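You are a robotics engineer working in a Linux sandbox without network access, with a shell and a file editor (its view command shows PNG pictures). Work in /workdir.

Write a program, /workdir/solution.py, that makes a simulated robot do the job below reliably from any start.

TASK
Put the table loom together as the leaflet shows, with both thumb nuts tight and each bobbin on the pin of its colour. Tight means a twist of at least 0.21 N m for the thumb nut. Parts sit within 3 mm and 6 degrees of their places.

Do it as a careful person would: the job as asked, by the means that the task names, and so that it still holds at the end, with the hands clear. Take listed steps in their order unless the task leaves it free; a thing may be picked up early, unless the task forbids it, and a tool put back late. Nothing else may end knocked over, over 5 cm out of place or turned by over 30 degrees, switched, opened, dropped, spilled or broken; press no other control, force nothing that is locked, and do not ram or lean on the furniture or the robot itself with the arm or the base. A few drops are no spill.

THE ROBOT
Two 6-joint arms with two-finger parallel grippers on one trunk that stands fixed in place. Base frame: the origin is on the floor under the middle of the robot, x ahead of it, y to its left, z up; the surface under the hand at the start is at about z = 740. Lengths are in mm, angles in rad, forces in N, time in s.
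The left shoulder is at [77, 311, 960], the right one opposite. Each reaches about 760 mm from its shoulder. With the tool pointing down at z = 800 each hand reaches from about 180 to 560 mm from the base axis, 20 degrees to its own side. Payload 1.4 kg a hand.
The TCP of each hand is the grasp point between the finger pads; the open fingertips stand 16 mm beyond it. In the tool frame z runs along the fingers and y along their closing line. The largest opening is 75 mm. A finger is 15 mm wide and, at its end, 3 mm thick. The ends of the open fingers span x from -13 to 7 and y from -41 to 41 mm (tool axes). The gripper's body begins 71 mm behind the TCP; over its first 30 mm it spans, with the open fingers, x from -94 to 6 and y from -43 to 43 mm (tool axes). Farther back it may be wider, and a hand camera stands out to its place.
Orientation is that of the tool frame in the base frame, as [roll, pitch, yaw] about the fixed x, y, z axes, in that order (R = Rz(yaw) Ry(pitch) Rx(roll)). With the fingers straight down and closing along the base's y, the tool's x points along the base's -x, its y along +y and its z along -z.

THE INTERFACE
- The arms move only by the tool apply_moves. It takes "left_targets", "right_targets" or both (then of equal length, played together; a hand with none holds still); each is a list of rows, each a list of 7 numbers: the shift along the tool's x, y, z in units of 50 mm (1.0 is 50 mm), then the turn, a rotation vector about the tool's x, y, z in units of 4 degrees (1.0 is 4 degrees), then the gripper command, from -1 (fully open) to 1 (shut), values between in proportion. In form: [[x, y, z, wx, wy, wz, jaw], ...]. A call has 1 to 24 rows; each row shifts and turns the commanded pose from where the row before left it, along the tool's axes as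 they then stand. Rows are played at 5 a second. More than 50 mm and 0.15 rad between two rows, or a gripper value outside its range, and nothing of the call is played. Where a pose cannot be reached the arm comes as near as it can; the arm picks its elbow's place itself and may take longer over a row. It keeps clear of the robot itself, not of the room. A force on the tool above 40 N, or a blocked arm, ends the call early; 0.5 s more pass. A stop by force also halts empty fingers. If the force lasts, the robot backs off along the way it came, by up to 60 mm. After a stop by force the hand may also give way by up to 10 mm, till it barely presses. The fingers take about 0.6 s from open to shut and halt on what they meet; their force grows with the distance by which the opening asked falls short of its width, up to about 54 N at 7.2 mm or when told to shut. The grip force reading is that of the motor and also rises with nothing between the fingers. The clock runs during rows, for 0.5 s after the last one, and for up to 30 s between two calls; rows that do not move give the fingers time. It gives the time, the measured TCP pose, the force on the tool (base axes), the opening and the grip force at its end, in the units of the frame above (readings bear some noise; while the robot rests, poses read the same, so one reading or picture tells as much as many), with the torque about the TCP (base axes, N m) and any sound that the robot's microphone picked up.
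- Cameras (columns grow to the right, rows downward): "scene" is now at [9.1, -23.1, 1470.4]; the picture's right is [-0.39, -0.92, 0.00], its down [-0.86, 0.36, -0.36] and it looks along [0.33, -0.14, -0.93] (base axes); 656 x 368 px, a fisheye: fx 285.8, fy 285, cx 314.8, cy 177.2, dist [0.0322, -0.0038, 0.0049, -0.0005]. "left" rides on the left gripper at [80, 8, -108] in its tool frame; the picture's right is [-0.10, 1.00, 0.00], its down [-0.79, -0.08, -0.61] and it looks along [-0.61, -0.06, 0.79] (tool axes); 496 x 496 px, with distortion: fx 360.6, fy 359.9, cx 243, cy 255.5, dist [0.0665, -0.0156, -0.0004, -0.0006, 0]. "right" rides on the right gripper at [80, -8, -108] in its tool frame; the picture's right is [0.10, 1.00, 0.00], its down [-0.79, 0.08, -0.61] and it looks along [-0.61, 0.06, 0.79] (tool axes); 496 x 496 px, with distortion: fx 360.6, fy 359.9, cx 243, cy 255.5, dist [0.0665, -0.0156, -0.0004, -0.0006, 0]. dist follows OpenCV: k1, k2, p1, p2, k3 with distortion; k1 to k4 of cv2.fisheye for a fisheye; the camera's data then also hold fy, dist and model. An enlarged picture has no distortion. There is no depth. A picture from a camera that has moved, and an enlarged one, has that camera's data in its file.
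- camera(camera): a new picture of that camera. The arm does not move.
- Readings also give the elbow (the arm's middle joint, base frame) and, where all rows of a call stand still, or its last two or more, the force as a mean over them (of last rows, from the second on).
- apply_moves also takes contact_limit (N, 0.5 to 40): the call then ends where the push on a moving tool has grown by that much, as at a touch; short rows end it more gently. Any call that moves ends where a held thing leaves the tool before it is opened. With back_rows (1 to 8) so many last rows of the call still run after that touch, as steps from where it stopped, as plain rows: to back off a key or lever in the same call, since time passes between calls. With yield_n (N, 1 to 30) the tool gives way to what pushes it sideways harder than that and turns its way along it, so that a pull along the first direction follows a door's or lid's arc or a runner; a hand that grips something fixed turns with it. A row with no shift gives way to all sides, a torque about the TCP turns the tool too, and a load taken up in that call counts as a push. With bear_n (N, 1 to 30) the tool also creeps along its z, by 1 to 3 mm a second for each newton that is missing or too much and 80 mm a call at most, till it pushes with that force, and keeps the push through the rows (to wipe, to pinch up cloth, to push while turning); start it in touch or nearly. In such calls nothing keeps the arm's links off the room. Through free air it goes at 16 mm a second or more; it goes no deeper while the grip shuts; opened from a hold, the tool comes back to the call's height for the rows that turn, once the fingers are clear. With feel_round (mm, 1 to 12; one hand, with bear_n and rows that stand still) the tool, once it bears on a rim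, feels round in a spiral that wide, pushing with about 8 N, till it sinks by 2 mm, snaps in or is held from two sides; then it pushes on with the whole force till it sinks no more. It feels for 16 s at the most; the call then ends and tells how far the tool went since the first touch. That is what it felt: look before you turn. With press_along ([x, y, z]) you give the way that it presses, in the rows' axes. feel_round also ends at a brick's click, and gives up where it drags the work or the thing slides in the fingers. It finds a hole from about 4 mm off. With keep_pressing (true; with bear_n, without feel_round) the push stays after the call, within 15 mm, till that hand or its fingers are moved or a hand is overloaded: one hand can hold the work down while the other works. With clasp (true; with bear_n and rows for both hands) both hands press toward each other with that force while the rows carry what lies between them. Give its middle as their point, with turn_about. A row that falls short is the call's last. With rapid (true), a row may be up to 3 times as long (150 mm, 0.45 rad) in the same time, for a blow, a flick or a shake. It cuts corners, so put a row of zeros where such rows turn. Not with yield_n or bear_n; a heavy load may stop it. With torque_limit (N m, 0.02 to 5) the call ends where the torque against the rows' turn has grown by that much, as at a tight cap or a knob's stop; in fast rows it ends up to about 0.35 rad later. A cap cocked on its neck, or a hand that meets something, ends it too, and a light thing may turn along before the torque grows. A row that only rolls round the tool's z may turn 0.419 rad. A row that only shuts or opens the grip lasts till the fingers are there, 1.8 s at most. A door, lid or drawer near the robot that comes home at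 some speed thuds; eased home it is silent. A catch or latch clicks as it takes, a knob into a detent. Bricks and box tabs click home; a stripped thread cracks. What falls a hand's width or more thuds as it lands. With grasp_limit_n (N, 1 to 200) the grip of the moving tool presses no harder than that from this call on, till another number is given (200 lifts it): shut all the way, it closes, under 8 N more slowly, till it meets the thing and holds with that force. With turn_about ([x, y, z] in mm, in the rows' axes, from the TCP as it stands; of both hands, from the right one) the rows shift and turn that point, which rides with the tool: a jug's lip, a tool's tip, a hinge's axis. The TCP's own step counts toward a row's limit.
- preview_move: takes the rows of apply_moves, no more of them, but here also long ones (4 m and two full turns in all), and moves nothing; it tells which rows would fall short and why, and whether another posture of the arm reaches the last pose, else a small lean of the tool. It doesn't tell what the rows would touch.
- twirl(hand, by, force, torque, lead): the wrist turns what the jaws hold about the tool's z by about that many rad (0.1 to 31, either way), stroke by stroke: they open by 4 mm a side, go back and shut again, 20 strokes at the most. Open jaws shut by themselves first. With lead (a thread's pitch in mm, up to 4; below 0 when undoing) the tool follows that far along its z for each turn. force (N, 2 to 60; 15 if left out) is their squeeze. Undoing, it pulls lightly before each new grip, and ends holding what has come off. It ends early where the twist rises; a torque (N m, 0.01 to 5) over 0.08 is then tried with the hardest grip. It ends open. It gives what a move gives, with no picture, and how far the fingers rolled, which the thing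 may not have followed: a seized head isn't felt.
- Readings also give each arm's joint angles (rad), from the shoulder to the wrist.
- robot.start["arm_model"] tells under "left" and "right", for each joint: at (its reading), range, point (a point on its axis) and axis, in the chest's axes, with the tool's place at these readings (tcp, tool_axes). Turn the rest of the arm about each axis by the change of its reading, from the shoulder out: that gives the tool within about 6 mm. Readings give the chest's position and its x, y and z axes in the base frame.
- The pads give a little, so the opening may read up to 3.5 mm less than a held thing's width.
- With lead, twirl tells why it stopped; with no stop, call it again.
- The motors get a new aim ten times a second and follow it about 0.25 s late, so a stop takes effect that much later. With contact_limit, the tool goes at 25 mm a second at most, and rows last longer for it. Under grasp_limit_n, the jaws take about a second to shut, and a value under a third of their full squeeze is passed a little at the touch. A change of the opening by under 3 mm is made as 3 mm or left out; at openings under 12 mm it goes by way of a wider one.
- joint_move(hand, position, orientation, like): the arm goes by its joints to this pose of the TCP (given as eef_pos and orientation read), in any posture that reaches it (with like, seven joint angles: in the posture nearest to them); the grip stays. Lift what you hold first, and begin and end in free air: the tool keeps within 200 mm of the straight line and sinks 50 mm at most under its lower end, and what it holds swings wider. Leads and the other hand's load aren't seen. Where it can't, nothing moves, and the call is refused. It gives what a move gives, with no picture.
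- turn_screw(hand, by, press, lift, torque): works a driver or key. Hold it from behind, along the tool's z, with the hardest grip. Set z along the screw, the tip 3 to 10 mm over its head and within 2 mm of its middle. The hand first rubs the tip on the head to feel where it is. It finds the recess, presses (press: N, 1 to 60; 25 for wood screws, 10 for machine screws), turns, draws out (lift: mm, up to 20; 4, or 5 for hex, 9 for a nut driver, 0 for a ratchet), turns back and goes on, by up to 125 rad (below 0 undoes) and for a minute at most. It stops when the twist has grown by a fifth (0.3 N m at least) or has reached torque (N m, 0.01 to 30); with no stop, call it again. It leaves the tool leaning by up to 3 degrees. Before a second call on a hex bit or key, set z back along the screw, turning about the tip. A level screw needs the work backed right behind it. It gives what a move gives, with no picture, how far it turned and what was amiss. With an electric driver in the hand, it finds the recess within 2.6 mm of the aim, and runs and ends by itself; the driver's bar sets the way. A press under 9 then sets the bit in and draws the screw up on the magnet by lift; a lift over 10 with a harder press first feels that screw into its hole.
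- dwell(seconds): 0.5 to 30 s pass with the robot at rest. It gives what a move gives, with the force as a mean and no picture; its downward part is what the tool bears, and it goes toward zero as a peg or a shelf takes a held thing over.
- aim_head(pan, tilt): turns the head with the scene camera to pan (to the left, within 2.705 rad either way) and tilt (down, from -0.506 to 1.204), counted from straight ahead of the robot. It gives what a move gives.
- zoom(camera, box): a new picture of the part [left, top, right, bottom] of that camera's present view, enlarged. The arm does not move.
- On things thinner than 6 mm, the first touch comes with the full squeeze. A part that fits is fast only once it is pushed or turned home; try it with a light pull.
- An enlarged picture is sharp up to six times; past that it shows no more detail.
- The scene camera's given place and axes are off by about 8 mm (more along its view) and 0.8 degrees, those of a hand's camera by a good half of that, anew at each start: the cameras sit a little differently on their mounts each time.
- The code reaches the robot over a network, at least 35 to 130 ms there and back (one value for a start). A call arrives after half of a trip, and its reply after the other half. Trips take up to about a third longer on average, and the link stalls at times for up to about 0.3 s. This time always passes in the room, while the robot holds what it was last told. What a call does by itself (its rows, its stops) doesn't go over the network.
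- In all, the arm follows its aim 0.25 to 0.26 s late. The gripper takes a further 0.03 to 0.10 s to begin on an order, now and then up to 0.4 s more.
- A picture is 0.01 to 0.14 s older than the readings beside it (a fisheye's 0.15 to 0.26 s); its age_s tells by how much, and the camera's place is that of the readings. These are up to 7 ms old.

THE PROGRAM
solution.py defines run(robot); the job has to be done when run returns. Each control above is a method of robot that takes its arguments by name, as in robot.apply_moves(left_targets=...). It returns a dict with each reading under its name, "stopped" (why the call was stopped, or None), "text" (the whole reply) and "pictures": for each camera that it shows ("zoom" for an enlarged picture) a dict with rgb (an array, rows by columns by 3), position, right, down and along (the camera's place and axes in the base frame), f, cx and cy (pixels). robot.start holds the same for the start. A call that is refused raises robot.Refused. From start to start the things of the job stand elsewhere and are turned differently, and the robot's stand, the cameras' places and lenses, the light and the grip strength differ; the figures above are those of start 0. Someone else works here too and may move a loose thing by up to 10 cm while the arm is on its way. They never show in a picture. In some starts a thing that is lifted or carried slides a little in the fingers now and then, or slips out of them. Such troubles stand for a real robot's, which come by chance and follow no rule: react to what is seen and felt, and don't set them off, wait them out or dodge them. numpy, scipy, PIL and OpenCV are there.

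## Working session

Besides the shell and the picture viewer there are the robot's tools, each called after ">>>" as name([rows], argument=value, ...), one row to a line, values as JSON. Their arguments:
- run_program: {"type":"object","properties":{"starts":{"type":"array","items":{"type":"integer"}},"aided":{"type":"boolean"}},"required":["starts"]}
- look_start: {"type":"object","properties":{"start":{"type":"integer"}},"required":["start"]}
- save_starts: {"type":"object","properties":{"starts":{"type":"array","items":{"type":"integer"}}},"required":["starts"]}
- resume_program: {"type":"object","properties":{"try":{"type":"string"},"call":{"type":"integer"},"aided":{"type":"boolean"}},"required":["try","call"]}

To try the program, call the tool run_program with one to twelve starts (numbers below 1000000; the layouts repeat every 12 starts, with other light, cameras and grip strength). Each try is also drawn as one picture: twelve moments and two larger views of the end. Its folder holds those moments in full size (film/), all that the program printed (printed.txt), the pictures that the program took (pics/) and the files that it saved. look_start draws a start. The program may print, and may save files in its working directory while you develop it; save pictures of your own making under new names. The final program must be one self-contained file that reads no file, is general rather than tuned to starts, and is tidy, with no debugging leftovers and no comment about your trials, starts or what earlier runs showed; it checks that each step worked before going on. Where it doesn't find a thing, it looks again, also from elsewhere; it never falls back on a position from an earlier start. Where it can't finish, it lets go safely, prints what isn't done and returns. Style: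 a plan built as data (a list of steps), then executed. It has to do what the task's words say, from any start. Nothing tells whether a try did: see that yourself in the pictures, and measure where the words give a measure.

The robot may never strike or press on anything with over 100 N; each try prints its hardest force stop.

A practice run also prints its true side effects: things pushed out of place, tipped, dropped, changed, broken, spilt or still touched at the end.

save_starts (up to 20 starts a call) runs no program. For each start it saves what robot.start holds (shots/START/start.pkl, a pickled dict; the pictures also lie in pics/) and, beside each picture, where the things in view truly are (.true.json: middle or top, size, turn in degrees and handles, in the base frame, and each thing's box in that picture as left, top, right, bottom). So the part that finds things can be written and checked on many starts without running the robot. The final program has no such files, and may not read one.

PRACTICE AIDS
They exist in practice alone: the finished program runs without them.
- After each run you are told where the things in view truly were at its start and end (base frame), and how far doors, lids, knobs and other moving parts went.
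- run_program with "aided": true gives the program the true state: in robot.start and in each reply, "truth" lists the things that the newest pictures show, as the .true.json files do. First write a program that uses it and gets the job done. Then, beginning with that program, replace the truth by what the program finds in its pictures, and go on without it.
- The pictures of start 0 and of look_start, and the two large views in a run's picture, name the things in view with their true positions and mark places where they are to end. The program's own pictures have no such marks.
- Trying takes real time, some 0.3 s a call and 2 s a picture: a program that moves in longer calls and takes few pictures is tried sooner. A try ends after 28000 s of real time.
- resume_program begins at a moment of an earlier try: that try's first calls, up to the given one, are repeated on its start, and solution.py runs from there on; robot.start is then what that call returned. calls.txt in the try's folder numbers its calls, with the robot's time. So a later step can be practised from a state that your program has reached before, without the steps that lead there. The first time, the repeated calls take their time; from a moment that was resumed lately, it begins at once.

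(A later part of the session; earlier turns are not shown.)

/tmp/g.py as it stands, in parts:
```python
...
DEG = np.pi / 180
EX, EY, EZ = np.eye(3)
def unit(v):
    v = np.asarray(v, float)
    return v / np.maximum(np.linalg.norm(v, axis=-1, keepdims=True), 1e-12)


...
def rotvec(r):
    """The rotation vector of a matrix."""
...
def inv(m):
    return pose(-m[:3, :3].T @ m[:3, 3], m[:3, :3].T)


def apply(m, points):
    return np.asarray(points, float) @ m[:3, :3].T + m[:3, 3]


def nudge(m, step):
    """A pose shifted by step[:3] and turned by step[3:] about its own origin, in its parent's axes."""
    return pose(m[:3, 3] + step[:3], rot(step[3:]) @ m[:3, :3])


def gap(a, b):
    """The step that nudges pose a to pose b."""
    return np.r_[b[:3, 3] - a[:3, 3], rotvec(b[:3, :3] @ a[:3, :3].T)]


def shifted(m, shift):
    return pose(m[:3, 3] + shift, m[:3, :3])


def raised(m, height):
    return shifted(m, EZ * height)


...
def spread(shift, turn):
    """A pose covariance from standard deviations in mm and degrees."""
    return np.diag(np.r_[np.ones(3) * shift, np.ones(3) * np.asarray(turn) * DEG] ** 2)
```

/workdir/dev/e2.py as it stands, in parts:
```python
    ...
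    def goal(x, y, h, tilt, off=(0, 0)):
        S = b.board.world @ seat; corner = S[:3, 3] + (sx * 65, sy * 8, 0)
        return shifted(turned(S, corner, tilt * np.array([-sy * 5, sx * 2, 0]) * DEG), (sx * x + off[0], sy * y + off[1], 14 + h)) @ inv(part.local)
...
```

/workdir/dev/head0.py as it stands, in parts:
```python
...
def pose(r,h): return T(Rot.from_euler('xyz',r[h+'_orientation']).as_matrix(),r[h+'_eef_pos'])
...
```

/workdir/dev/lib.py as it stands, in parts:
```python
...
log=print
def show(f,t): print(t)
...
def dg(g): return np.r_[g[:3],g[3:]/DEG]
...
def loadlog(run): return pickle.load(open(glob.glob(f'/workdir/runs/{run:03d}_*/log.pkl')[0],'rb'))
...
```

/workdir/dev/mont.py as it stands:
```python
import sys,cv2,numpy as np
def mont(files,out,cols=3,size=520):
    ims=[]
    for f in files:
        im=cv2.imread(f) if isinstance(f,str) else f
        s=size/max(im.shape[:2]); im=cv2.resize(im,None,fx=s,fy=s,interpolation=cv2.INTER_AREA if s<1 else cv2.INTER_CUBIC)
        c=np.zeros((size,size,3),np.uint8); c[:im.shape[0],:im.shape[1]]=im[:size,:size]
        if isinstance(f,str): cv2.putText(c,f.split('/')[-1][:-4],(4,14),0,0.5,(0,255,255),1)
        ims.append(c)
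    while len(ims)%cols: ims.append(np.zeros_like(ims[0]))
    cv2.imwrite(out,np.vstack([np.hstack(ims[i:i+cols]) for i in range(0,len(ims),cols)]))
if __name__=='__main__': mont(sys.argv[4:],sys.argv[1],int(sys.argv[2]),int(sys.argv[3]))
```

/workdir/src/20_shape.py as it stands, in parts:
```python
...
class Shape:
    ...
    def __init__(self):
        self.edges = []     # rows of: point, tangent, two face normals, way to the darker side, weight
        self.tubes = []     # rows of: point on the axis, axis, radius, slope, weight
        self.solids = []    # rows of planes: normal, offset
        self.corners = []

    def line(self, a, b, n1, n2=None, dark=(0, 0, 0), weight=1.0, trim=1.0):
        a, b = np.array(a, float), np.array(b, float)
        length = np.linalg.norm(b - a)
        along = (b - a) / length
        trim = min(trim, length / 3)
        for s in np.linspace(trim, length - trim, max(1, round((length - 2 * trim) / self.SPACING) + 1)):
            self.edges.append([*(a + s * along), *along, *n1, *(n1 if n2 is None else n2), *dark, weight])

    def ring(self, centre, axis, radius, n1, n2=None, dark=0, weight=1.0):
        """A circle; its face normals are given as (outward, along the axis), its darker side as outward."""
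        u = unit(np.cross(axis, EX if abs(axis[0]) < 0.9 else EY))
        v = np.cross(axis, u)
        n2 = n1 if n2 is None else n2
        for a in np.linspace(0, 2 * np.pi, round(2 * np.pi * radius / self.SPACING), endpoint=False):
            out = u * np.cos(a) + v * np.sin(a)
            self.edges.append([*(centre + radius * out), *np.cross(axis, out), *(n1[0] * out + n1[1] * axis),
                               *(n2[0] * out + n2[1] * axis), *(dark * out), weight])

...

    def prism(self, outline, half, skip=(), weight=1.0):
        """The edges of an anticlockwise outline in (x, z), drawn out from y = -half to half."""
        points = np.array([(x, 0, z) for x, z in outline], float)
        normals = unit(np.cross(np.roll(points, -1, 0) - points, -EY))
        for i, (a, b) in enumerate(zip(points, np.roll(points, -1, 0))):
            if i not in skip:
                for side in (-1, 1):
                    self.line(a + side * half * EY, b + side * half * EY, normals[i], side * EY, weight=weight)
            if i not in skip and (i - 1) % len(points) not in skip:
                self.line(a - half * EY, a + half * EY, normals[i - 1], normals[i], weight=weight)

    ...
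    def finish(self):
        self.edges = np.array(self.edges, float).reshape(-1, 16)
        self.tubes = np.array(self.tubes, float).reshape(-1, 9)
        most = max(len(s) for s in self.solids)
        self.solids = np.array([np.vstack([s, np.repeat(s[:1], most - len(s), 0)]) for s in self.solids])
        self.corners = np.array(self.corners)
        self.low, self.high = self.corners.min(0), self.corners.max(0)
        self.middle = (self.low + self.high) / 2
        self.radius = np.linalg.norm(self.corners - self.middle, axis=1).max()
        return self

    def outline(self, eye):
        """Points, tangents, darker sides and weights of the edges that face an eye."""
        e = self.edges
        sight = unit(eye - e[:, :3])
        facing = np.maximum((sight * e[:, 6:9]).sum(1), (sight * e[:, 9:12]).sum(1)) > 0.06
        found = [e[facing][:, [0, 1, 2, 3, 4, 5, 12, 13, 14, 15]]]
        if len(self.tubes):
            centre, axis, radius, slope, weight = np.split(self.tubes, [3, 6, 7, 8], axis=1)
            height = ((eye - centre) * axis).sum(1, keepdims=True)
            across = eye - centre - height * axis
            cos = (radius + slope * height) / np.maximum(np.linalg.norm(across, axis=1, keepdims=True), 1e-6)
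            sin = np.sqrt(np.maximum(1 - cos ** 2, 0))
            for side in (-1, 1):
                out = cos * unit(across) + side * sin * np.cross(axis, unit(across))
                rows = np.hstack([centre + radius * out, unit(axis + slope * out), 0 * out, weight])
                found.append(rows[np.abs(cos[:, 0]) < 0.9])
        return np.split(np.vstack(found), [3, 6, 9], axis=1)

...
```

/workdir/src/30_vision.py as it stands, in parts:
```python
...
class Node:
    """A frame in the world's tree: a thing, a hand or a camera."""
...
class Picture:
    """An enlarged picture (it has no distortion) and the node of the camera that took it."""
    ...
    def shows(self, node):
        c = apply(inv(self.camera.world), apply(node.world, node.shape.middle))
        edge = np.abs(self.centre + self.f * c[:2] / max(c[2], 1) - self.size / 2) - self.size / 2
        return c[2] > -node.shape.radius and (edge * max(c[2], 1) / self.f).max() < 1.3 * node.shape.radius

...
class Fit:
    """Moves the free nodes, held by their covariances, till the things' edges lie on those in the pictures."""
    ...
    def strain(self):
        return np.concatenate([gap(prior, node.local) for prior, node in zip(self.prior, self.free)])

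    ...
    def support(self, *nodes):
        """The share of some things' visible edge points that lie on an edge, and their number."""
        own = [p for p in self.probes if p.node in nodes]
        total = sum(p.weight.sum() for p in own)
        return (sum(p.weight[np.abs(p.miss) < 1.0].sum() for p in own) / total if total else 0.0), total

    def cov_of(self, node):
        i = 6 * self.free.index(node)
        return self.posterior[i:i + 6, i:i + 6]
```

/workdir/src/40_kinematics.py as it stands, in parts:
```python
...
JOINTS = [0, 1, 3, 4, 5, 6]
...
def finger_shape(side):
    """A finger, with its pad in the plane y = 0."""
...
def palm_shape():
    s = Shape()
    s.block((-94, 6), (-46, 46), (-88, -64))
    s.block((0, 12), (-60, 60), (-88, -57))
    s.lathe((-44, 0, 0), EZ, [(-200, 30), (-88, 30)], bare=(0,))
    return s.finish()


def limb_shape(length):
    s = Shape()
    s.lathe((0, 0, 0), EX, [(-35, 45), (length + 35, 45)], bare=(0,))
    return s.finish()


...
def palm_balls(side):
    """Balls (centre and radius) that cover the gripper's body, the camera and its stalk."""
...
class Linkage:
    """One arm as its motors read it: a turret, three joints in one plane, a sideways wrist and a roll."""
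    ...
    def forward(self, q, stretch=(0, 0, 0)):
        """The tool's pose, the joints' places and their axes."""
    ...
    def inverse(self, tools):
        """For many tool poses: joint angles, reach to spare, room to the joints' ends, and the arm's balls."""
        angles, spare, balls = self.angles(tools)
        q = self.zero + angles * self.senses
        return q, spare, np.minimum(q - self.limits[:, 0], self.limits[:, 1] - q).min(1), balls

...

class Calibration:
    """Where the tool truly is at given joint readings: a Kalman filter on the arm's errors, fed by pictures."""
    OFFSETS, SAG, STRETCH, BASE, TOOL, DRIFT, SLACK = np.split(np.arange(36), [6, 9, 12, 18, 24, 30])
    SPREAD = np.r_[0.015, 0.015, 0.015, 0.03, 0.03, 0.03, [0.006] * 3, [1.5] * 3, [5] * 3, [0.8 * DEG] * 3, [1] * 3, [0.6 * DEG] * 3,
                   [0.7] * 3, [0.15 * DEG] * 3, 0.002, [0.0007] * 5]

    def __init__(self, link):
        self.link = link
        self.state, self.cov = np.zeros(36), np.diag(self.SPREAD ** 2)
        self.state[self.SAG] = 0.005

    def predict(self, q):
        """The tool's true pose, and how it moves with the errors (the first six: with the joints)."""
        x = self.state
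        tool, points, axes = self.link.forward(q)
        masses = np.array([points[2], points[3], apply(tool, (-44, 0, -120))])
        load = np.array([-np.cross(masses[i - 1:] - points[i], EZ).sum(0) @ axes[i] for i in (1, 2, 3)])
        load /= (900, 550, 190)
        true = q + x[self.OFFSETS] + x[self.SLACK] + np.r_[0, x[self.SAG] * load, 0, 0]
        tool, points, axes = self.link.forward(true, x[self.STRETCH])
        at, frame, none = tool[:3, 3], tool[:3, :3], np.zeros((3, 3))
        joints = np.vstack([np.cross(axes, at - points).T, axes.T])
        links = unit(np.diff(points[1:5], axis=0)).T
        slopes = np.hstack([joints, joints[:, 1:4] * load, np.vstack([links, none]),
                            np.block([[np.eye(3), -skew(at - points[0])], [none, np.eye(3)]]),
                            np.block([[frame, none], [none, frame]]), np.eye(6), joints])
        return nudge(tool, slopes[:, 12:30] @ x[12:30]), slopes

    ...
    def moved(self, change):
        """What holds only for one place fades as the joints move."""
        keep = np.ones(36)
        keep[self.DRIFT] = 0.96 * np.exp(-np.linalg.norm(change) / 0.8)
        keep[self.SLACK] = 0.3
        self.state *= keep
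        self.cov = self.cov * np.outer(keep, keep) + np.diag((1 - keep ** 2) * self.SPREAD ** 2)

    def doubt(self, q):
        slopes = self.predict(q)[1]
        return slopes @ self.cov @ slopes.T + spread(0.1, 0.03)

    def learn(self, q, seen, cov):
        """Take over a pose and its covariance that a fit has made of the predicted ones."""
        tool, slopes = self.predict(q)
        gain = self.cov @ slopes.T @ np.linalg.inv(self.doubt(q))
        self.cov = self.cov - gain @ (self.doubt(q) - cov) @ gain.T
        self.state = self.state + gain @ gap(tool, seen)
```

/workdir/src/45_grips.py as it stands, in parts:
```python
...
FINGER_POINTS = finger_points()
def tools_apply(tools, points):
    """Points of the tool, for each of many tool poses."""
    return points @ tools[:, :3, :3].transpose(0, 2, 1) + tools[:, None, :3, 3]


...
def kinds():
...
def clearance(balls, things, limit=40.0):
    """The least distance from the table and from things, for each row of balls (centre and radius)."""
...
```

View /tmp/m.png

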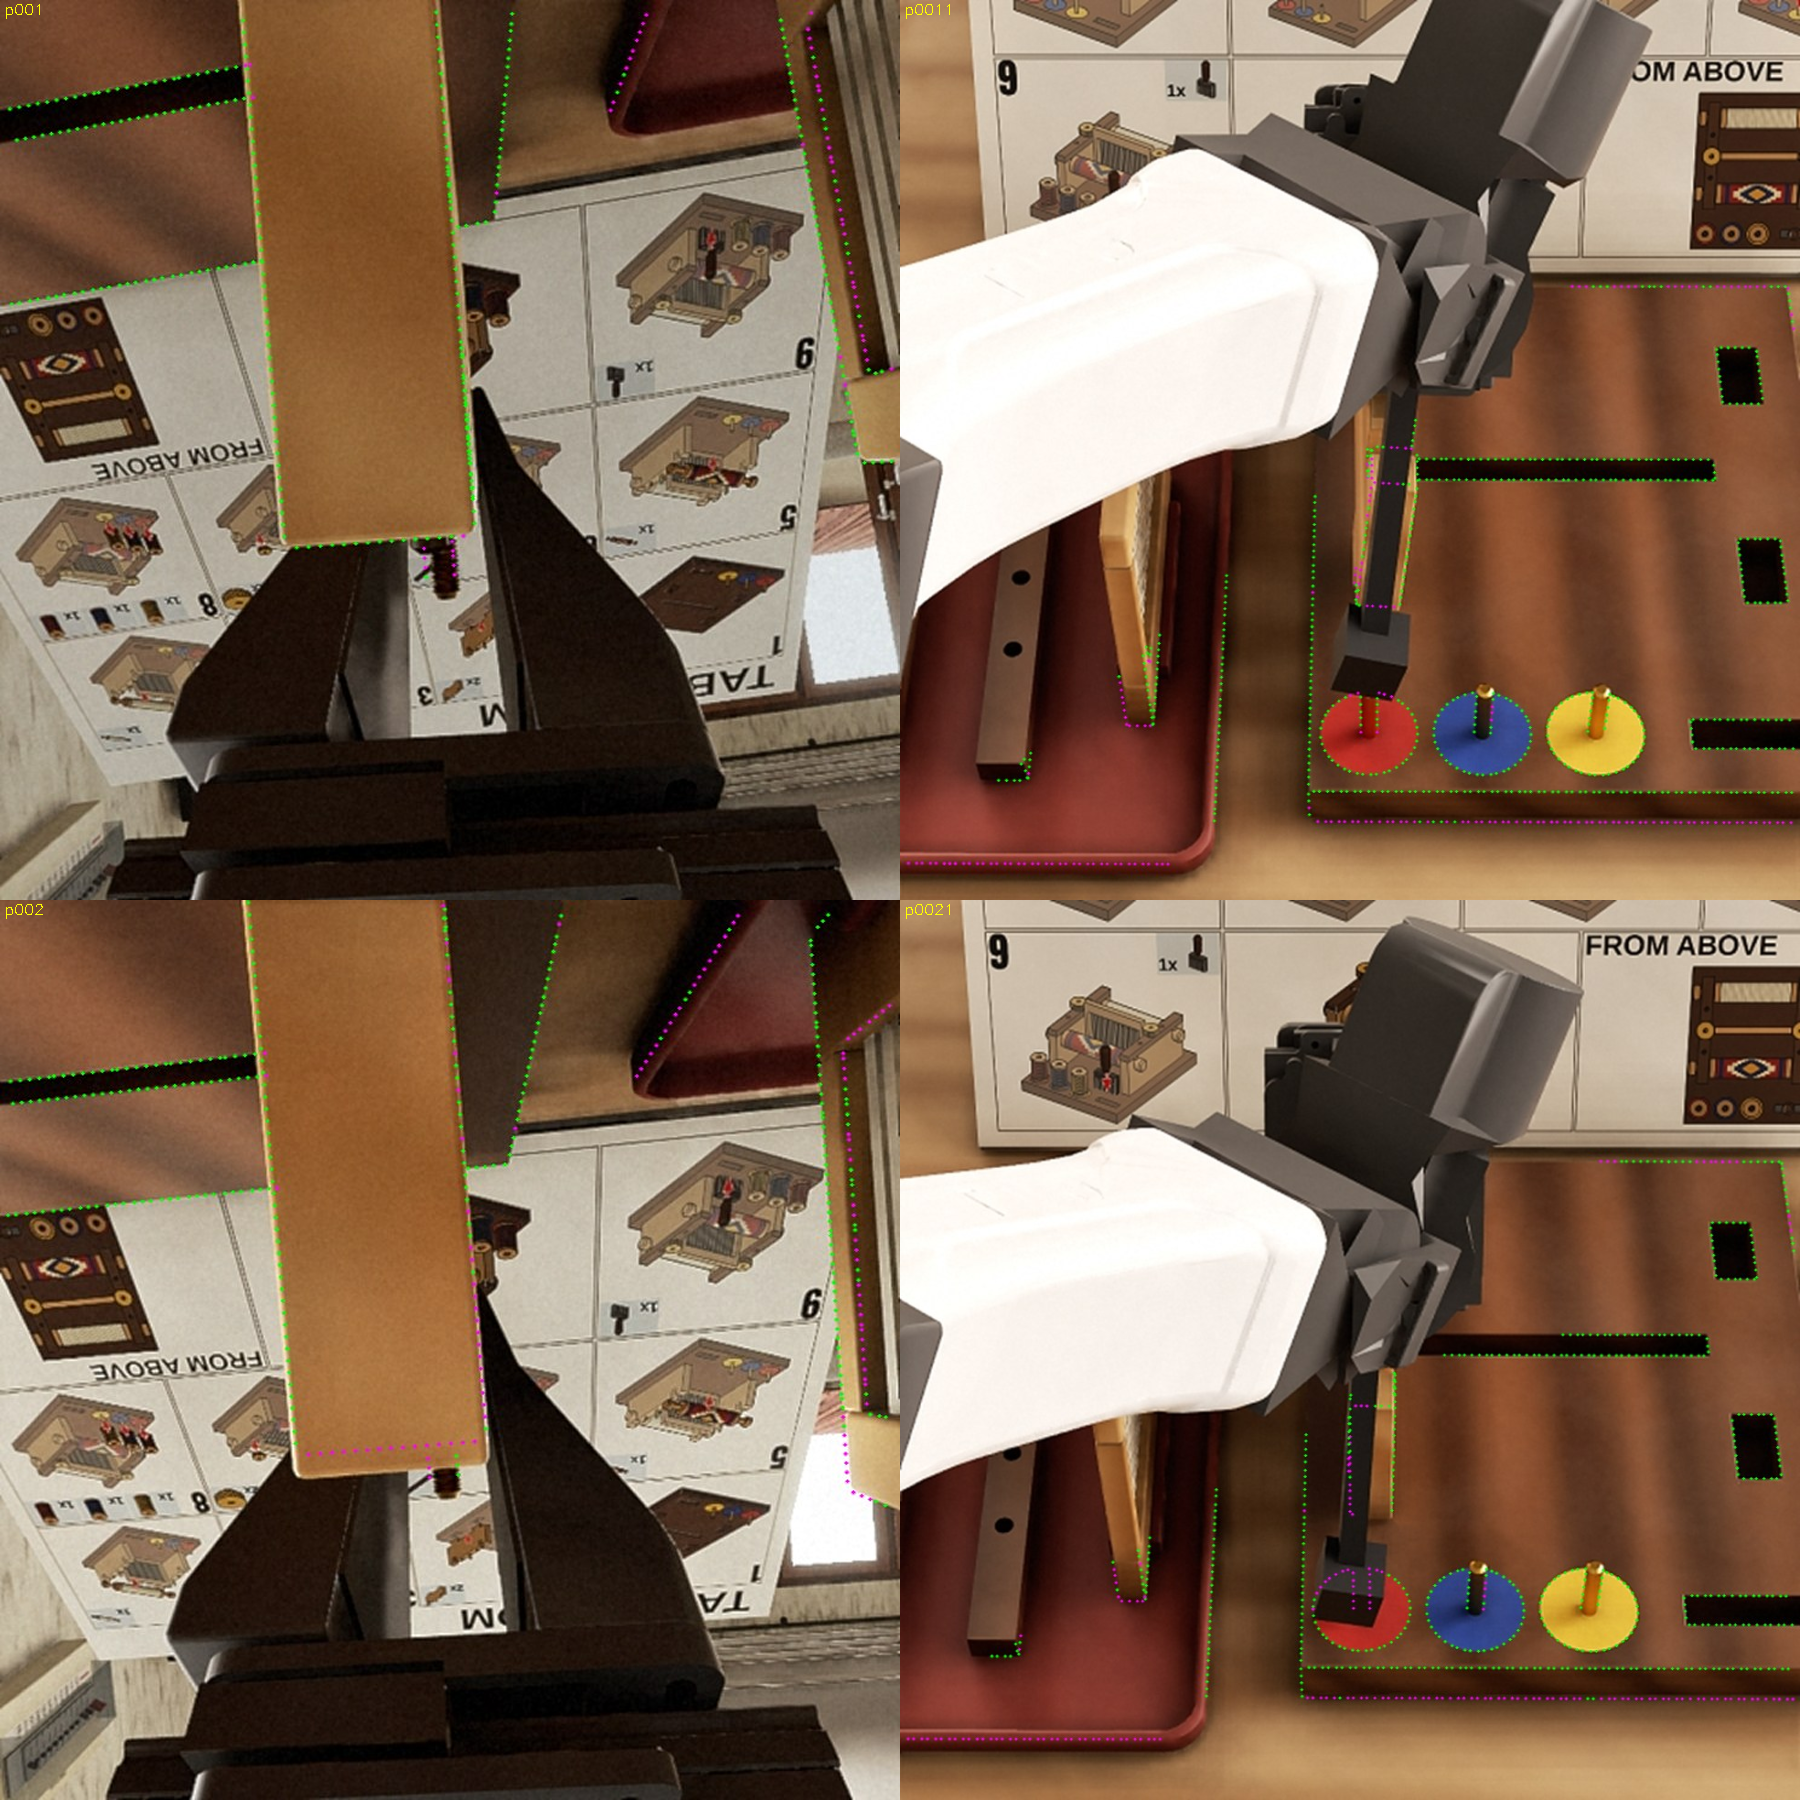

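```bash
cd /workdir && python3 - <<'E'
s=open('src/20_shape.py').read()
s=s.replace("way to the darker side, weight\n","way to the darker side, weight, rounding\n")
s=s.replace("weight=1.0, trim=1.0):","weight=1.0, trim=1.0, rounding=0.0):")
s=s.replace("*dark, weight])","*dark, weight, rounding])")
s=s.replace("*(dark * out), weight])","*(dark * out), weight, 0])")
s=s.replace("reshape(-1, 16)","reshape(-1, 17)")
s=s.replace("def prism(self, outline, half, skip=(), weight=1.0):","def prism(self, outline, half, skip=(), rounding=0.9):")
s=s.replace("normals[i], side * EY, weight=weight)","normals[i], side * EY, rounding=rounding)")
s=s.replace("""                self.line(a - half * EY, a + half * EY, normals[i - 1], normals[i], weight=weight)""",
"""                outer = normals[i - 1] @ (b - a) < 0
                self.line(a - half * EY, a + half * EY, normals[i - 1], normals[i], rounding=rounding * outer)""")
old=s[s.index("        e = self.edges\n"):s.index("        if len(self.tubes):")]
new='''        points, tangents, first, second, dark, weight, rounding = np.split(self.edges, [3, 6, 9, 12, 15, 16], axis=1)
        sight = unit(eye - points)
        facing = np.array([(sight * first).sum(1), (sight * second).sum(1)])
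        rim = unit(np.cross(tangents, sight))
        rim *= np.sign((rim * (first + second)).sum(1, keepdims=True))
        out = np.where(facing.min(0)[:, None] > 0.1, unit(first + second), rim)
        found = [np.hstack([points + rounding * (out - first - second), tangents, dark, weight])[facing.max(0) > 0.06]]
'''
s=s.replace(old,new)
open('src/20_shape.py','w').write(s)

s=open('src/40_kinematics.py').read()
old=s[s.index("class Calibration:"):s.index("    def predict(self, q):")]
new='''class Calibration:
    """Where the tool truly is at given joint readings: a Kalman filter on the arm's errors, fed by pictures."""
    OFFSETS, SAG, STRETCH, BASE, TOOL, DRIFT, SLACK = np.split(np.arange(36), [6, 9, 12, 18, 24, 30])
    SPREAD = np.r_[[0.015] * 3, [0.03] * 3, [0.006] * 3, [1.5] * 3, [5] * 3, [0.8 * DEG] * 3, [1] * 3, [0.6 * DEG] * 3,
                   [0.8] * 3, [0.15 * DEG] * 3, 0.002, [0.0007] * 5]

    def __init__(self, link):
        self.link = link
        self.state, self.cov = np.zeros(36), np.diag(self.SPREAD ** 2)
        self.state[self.SAG] = 0.005
        self.sense = np.zeros(6)    # the way that each joint last went, from -1 to 1

'''
s=s.replace(old,new)
s=s.replace("x[self.SLACK] + np.r_","x[self.SLACK] * self.sense + np.r_")
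s=s.replace("np.eye(6), joints])","np.eye(6), joints * self.sense])")
s=s.replace("        keep[self.SLACK] = 0.3\n","")
s=s.replace("0.96 * np.exp","0.95 * np.exp")
open('src/40_kinematics.py','w').write(s)
E
cat > src/50_arm.py <<'E'


# ---------------------------------------------------------------------------
# One arm: moving its true pose, by rows of apply_moves
# ---------------------------------------------------------------------------

OPEN = 75.0


def camera_pose(picture):
    axes = np.array([picture['right'], picture['down'], picture['along']]).T
    return pose(picture['position'], Rotation.from_matrix(axes).as_matrix())


def between(a, b, step, turn):
    """Poses on the straight way from a to b, without a."""
    way = gap(a, b)
    count = max(1, int(np.ceil(max(np.linalg.norm(way[:3]) / step, np.linalg.norm(way[3:]) / turn))))
    return [nudge(a, way * i / count) for i in range(1, count + 1)]


class Arm:
    FRICTION = np.array([0.002, 0.007, 0.005, 0.005, 0.003, 0.003])     # how far each joint trails its command
    RUN_IN = np.array([0.009, 0.012, 0.012, 0.015, 0.012, 0.012])       # the way that it needs to trail steadily

    def __init__(self, robot, name):
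        self.robot, self.name = robot, name
        self.side = 1 if name == 'left' else -1
        start = robot.start
        self.link = Linkage(start['arm_model'][name], pose(start['chest position'], np.array(start['chest axes']).T))
        self.calibration = Calibration(self.link)
        self.hand = Node(name, np.eye(4), palm_shape(), margin=2)
        self.fingers = [Node('finger', np.eye(4), finger_shape(side), self.hand, margin=1.3) for side in (-1, 1)]
        self.limbs = [Node('limb', np.eye(4), limb_shape(length), margin=5) for length in self.link.lengths]
        self.q = self.held = self.stopped = None
        self.parked = False
        self.read(start)
        self.command, self.aim, self.bias, self.opening = self.reading, self.q, np.zeros(6), self.width
        self.lens = start['pictures'][name]
        self.camera = Node('camera', inv(self.reading) @ camera_pose(self.lens), parent=self.hand)

    @property
    def body(self):
        return [self.hand, *self.fingers, *self.limbs]

    def read(self, reply):
        self.reading = pose(reply[self.name + '_eef_pos'],
                            Rotation.from_euler('xyz', reply[self.name + '_orientation']).as_matrix())
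        q = np.array(reply[self.name + '_joint angles'])[JOINTS]
        if self.q is not None:
            self.calibration.moved(q - self.q)
        self.q, self.width, self.stopped = q, reply[self.name + '_width'], reply.get('stopped')
        self.force, self.torque = np.array(reply[self.name + '_force']), np.array(reply[self.name + '_torque'])
        self.hand.local = self.calibration.predict(q)[0]
        for finger, side in zip(self.fingers, (-1, 1)):
            finger.local = pose((0, side * self.width / 2, 0))
        joints = self.link.forward(q)[1]
        for limb, a, b in zip(self.limbs, joints[1:], joints[2:]):
            along, across = unit(b - a), unit(np.cross(b - a, b - joints[0] + EZ))
            limb.local = pose(a, np.array([along, across, np.cross(along, across)]).T)

    @property
    def aimed(self):
        """The true pose that the arm was last sent to."""
        return self.calibration.predict(self.aim)[0]

    def play(self, path, opening=None, touching=False, **options):
        """Go through joint angles; the opening is one for all or one for each. False if the arm was stopped."""
        openings = np.broadcast_to(self.opening if opening is None else opening, len(path))
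        targets, last, sense = [], self.command, self.calibration.sense
        for q, width in zip(path, openings):
            if not touching:
                sense[:] = np.clip(sense + (q - self.aim) / 0.002, -1, 1)
            target = self.link.forward(q + self.bias + sense * self.FRICTION)[0]
            targets += [(m, width) for m in between(last, target, 49, 0.148)]
            last, self.aim = target, q
        self.opening, self.parked = openings[-1], False
        for first in range(0, len(targets), 24):
            rows, passed = [], []
            for target, width in targets[first:first + 24]:
                step = inv(self.command) @ target
                rows.append([*(step[:3, 3] / 50), *(rotvec(step[:3, :3]) / (4 * DEG)), 1 - 2 * width / OPEN])
                passed += between(self.command, target, 1, 0.004)
                self.command = target
            self.read(self.robot.apply_moves(**{self.name + '_targets': np.array(rows).tolist()}, **options))
            if self.stopped:
                self.command = min(passed, key=lambda m: np.linalg.norm(gap(m, self.reading) * (1, 1, 1, 150, 150, 150)))
                self.aim = self.q
                log(f'  STOPPED {self.name}: {self.stopped} F {self.force}')  #DEV
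                return False
        return True

    def take_up_lag(self, share=1.0):
        """From here on, lead the commands by what the joints now fall short."""
        log('    lag', (self.q - self.aim) * 1000, 'bias', self.bias * 1000, 'sense', self.calibration.sense)  #DEV
        self.bias = self.bias + share * (self.aim - self.q)
        self.aim = self.aim + share * (self.q - self.aim)

    def line(self, *goals, step=25.0, turn=0.1):
        """Joint angles along straight ways through true poses."""
        ends = (self.aimed, *goals)
        return [self.calibration.aim(m) for a, b in zip(ends, ends[1:]) for m in between(a, b, step, turn)]

    def descent(self, goal, top, bottom=0.0):
        """Joint angles straight down over a pose, each joint coming from one side so that it trails steadily."""
        aim = self.calibration.aim
        side = np.sign(aim(raised(goal, 10)) - aim(goal) - 0.002 * self.calibration.sense + 1e-9)
        count = 4 + int((top - bottom) // 14)
        path = np.array([aim(raised(goal, bottom + (top - bottom) * s ** 1.4)) for s in np.linspace(1, 0, count)])
        extra = side * np.maximum(self.RUN_IN - side * (path[0] - path[2]), 0)
        path[:2] += np.outer((1, 0.4), extra)
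        return [path[0], *path]

    def balls(self, tools, widths, slack=0.0):
        """For many tool poses: reach to spare, room to the joints' ends, and balls that cover hand and arm."""
        _, spare, room, arm = self.link.inverse(tools)
        reach = np.broadcast_to(widths, len(tools))[:, None] / 2 + slack * (FINGER_POINTS[:, 1] > 0)
        fingers = [tools_apply(tools, (FINGER_POINTS + reach[..., None] * EY) * (1, side, 1)) for side in (-1, 1)]
        palm = palm_balls(self.side)
        centres = np.concatenate([*fingers, tools_apply(tools, palm[:, :3]), arm[..., :3]], 1)
        radii = np.r_[np.zeros(len(FINGER_POINTS) * 2), palm[:, 3] + 3, arm[0, :, 3] + 3]
        return spare, room, np.concatenate([centres, np.broadcast_to(radii[:, None], (*centres.shape[:2], 1))], 2)

    def clearances(self, tools, width, things):
        """For many tool poses: how far the hand, the arm and what they hold are from things."""
        balls = self.balls(tools, width)[2]
        if self.held:
            carried = tools_apply(tools @ self.held.local, self.held.kind.points)
            balls = np.concatenate([balls, np.pad(carried, ((0, 0), (0, 0), (0, 1)))], 1)
        return clearance(balls, things)

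    def free_height(self, goal, width, things, least):
        """How far over a pose the hand and what it holds are well clear of everything."""
        heights = np.arange(least, 160.0, 4)
        free = self.clearances(np.array([raised(goal, h) for h in heights]), width, things) > 11
        return heights[free.argmax()]

    def prices(self, tools, widths, slack, things, rise):
        """How awkward each tool pose is to work at and to rise from; infinite where it cannot be done."""
        higher = tools.copy()
        higher[:, 2, 3] += rise
        spare, room = np.min([self.link.inverse(t)[1:3] for t in (tools, higher)], 0)
        prices = np.full(len(tools), np.inf)
        able = np.flatnonzero((spare > 5) & (room > 0.07))
        for some in np.array_split(able, 1 + len(able) // 300) if len(able) else ():
            balls = self.balls(tools[some], widths[some], slack)[2]
            clear = clearance(balls, things, 8.0)
            price = 4 * np.exp(-spare[some] / 10) + 3 * np.exp(-room[some] / 0.12) + 3 * np.exp(-clear / 1.5)
            prices[some] = np.where(clear > 0.4, price + 0.6 * (1 + tools[some, 2, 2]), np.inf)
        return prices

    def lifted(self, tool, level):
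        """A pose raised to a level, and drawn toward the shoulder where that is out of reach."""
        tool = raised(tool, max(0, level - tool[2, 3]))
        back = unit((self.link.points[0] - tool[:3, 3]) * (1, 1, 0))
        for _ in range(40):
            if self.link.inverse(tool[None])[1][0] > 6:
                break
            tool = shifted(tool, 4 * back)
        return tool

    def route(self, goal, things, width):
        """Joint angles that go up, over and down to a true pose, as low as is safe; None if there is no way."""
        start, best = self.aimed, (8.0, None)
        for level in np.arange(min(start[2, 3], goal[2, 3]), 1100, 12):
            ups = [self.lifted(m, level) for m in (start, goal)]
            a, b = self.link.inverse(np.array(ups))[0]
            count = 1 + int(max(np.linalg.norm(gap(*ups)[:3]) / 15, np.abs(a - b).max() / 0.05))
            tools = np.array([self.link.forward(q)[0] for q in np.linspace(a, b, count + 1)])
            clear = self.clearances(tools, width, things).min()
            if self.link.inverse(tools)[2].min() > 0.03 and clear > best[0] + 1:
                best = (clear, ups)
                if clear > 24:
                    break
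        if best[1] is None:
            return None
        up, over = best[1]
        a, b = self.calibration.aim(up), self.calibration.aim(over)
        count = 1 + int(max(np.linalg.norm(gap(up, over)[:3]) / 38, np.abs(a - b).max() / 0.11,
                            np.linalg.norm(gap(up, over)[3:]) / 0.13))
        down = [self.calibration.aim(m) for m in between(over, goal, 22, 0.1)]
        return self.line(up, step=35) + [a] + list(np.linspace(a, b, count + 1)[1:]) + [b] + down
E
cat > src/60_bench.py <<'E'


# ---------------------------------------------------------------------------
# The bench: where everything is, kept up by pictures
# ---------------------------------------------------------------------------

RESTING = spread((0.6, 0.6, 0.2), (0.15, 0.15, 0.5))
HELD = spread((1.0, 0.3, 1.0), (0.7, 1.5, 0.7))


def fisheye_pixel(picture, point):
    c = apply(inv(camera_pose(picture)), point)
    angle = np.arctan2(np.hypot(*c[:2]), c[2])
    bent = angle * (1 + np.dot(picture['dist'][:4], angle ** np.array([2, 4, 6, 8])))
    return (picture['cx'], picture['cy']) + bent * unit(c[:2]) * (picture['f'], picture['fy'])


class Bench:
    def __init__(self, robot):
        self.robot = robot
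        self.kinds = kinds()
        self.arms = [Arm(robot, name) for name in ('left', 'right')]
        self.things, self.fences = [], []
        self.board = self.fisheye = self.head = None

    def other(self, arm):
        return self.arms[arm is self.arms[0]]

    def blockers(self):
        return self.things + [node for arm in self.arms for node in arm.body]

    def obstacles(self, *but):
        return [thing for thing in self.things if thing not in but] + self.fences

    def raise_head(self):
        self.robot.aim_head(pan=0.0, tilt=0.95)
        self.fisheye = self.robot.camera(camera='scene')['pictures']['scene']

    def zoom(self, camera, lens, middle, half):
        size = np.array(lens['rgb'].shape[1::-1])
        u, v = np.clip(middle, half, size - half).round().astype(int).tolist()
        return self.robot.zoom(camera=camera, box=[u - half, v - half, u + half, v + half])['pictures']['zoom']

    def glance(self, point, half=54):
        """An enlarged picture of a place by the head's camera."""
        data = self.zoom('scene', self.fisheye, fisheye_pixel(self.fisheye, point), half)
        if self.head is None:
            self.head = Node('head', camera_pose(data), cov=spread(8, 0.8))
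        return Picture(data, self.head)

    def shoot(self, arm, point=None, span=150.0):
        """A picture by a hand's camera: all that it sees, or enlarged round a point."""
        size = np.array(arm.lens['rgb'].shape[1::-1])
        middle, half = size / 2, int(size.min()) // 2
        if point is not None:
            c = apply(inv(arm.camera.world), point)
            middle = (arm.lens['cx'], arm.lens['cy']) + arm.lens['f'] * c[:2] / max(c[2], 1)
            half = min(half, int(arm.lens['f'] * span / np.linalg.norm(c)))
        data = self.zoom(arm.name, arm.lens, middle, half)
        return Picture(data, Node('view', inv(camera_pose(self.whole(arm))) @ camera_pose(data), parent=arm.camera))

    def find_mount(self, arm):
        """Measure where a hand's camera sits, from its own fingers."""
        arm.camera.cov = spread(3.5, 0.5)
        fit = Fit([self.shoot(arm)], arm.fingers, [arm.camera], arm.fingers).run()
        show(fit, f'mount {arm.name} {fit.support(*arm.fingers)[0]:.2f}')  #DEV
        return fit.support(*arm.fingers)[0] > 0.6

    def look(self, arm, focus=None, doubt=None, watched=False):
        """Fit the hand, and a part that it holds or is near, to new pictures; returns the part's support."""
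        arms, pictures = [arm], [self.shoot(arm)]
        if watched and self.other(arm).parked:
            arms.append(self.other(arm))
            pictures.append(self.shoot(arms[1], apply(focus.world, focus.shape.middle) - 25 * EZ))
        for each in arms:
            each.hand.cov = each.calibration.doubt(each.q)
        lead = [arm.hand]
        rest = [thing for thing in self.things if thing is not focus and any(p.shows(thing) for p in pictures)]
        for thing in rest:
            thing.local = thing.anchor
        if focus:
            lead.append(focus)
            usual, focus.cov = focus.cov, focus.cov if doubt is None else doubt
        fit = Fit(pictures, lead[1:] + rest, lead + [a.hand for a in arms[1:]] + rest, self.blockers())
        fit.run(lead=len(lead))
        for each in arms:
            each.calibration.learn(each.q, each.hand.local, fit.cov_of(each.hand))
        show(fit, f'look {arm.name} hand {dg(fit.strain()[:6])} rest {np.round(fit.support(*rest), 2)}' + (f' {focus.name} {dg(fit.strain()[6:12])} {np.round(fit.support(focus), 2)}' if focus else ''))  #DEV
        if focus:
            focus.cov, focus.anchor = usual, focus.local
            return fit.support(focus)[0]
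        return fit.support(*rest)[0]
E
cat > /tmp/a.py <<'E'
exec(open('/workdir/dev/lib.py').read())
for run in (4,5,6):
  lg=loadlog(run)
  for n,k,r in lg:
    if n=='zoom' and k['camera']!='scene':
        p=r['pictures']['zoom']; c=k['camera']
        T=pose(r[c+'_eef_pos'],Rotation.from_euler('xyz',r[c+'_orientation']).as_matrix())
        print(run,k,p['rgb'].shape,p['f'],p['cx'],p['cy'],dg(gap(inv(T)@camera_pose(p), inv(pose(lg[0][2][c+'_eef_pos'],Rotation.from_euler('xyz',lg[0][2][c+'_orientation']).as_matrix()))@camera_pose(lg[0][2]['pictures'][c]))))
E
python3 /tmp/a.py | awk '!s[$4 $5 $6 $7 $8]++' | head
```

```text
Traceback (most recent call last):
  File "/tmp/a.py", line 7, in <module>
    T=pose(r[c+'_eef_pos'],Rotation.from_euler('xyz',r[c+'_orientation']).as_matrix())
           ~^^^^^^^^^^^^^^
KeyError: 'right_eef_pos'
```

```bash
cd /workdir && cat > /tmp/a.py <<'E'
exec(open('/workdir/dev/lib.py').read())
for run in (4,5,6):
  lg=loadlog(run); last=lg[0][2]; prev={}
  for n,k,r in lg:
    if 'left_eef_pos' in r: last=r
    if n=='camera' : print('camera',k,list(r.keys()))
    if n=='zoom' and k['camera']!='scene':
        p=r['pictures']['zoom']; c=k['camera']
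        T=pose(last[c+'_eef_pos'],Rotation.from_euler('xyz',last[c+'_orientation']).as_matrix())
        print(run,k,p['rgb'].shape,p['f'],p['cx'],p['cy'],dg(gap(inv(T)@camera_pose(p), inv(pose(lg[0][2][c+'_eef_pos'],Rotation.from_euler('xyz',lg[0][2][c+'_orientation']).as_matrix()))@camera_pose(lg[0][2]['pictures'][c]))))
    if n=='zoom' and k['camera']=='scene':
        p=r['pictures']['zoom']; print(run,k,p['rgb'].shape,p['f'],p['cx'],p['cy'],p['along'])
E
python3 /tmp/a.py | awk '!s[$3 $4 $5 $6 $7 $8]++' | head -14
```

```text
camera {'camera': 'scene'} ['stopped', 'text', 'taken', 'truth', 'pictures']
4 {'camera': 'scene', 'box': [288, 120, 384, 216]} (656, 656, 3) 1894.6 181.4 391.7 [ 0.58 -0.   -0.81]
4 {'camera': 'scene', 'box': [180, 121, 276, 217]} (656, 656, 3) 1745.9 894.5 383.6 [ 0.58 -0.   -0.81]
4 {'camera': 'scene', 'box': [221, 123, 317, 219]} (656, 656, 3) 1865.7 640.8 370.8 [ 0.58 -0.   -0.81]
4 {'camera': 'scene', 'box': [361, 112, 457, 208]} (656, 656, 3) 1705.3 -278.3 442.5 [ 0.58 -0.   -0.81]
4 {'camera': 'scene', 'box': [373, 145, 469, 241]} (656, 656, 3) 1655.4 -341.8 223.9 [ 0.58 -0.   -0.81]
4 {'camera': 'scene', 'box': [332, 54, 404, 126]} (656, 656, 3) 2245.1 -124.0 1063.1 [ 0.58 -0.   -0.81]
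4 {'camera': 'scene', 'box': [297, 64, 369, 136]} (656, 656, 3) 2372.1 166.8 1001.3 [ 0.58 -0.   -0.81]
4 {'camera': 'right', 'box': [0, 0, 496, 496]} (496, 496, 3) 369.9 242.8 254.7 [-0.53 -0.04 -0.5  -0.05  0.14  0.02]
4 {'camera': 'left', 'box': [0, 0, 496, 496]} (496, 496, 3) 369.9 242.8 254.7 [ 0.34 -0.16  0.33 -0.06 -0.03  0.04]
4 {'camera': 'scene', 'box': [173, 72, 353, 252]} (656, 656, 3) 925.8 523.1 387.0 [ 0.58 -0.   -0.81]
5 {'camera': 'scene', 'box': [288, 121, 384, 217]} (656, 656, 3) 1894.6 181.8 385.0 [ 0.58 -0.   -0.81]
5 {'camera': 'scene', 'box': [180, 122, 276, 218]} (656, 656, 3) 1745.9 894.5 376.6 [ 0.58 -0.   -0.81]
5 {'camera': 'scene', 'box': [221, 124, 317, 220]} (656, 656, 3) 1865.7 640.8 364.1 [ 0.58 -0.   -0.81]
```

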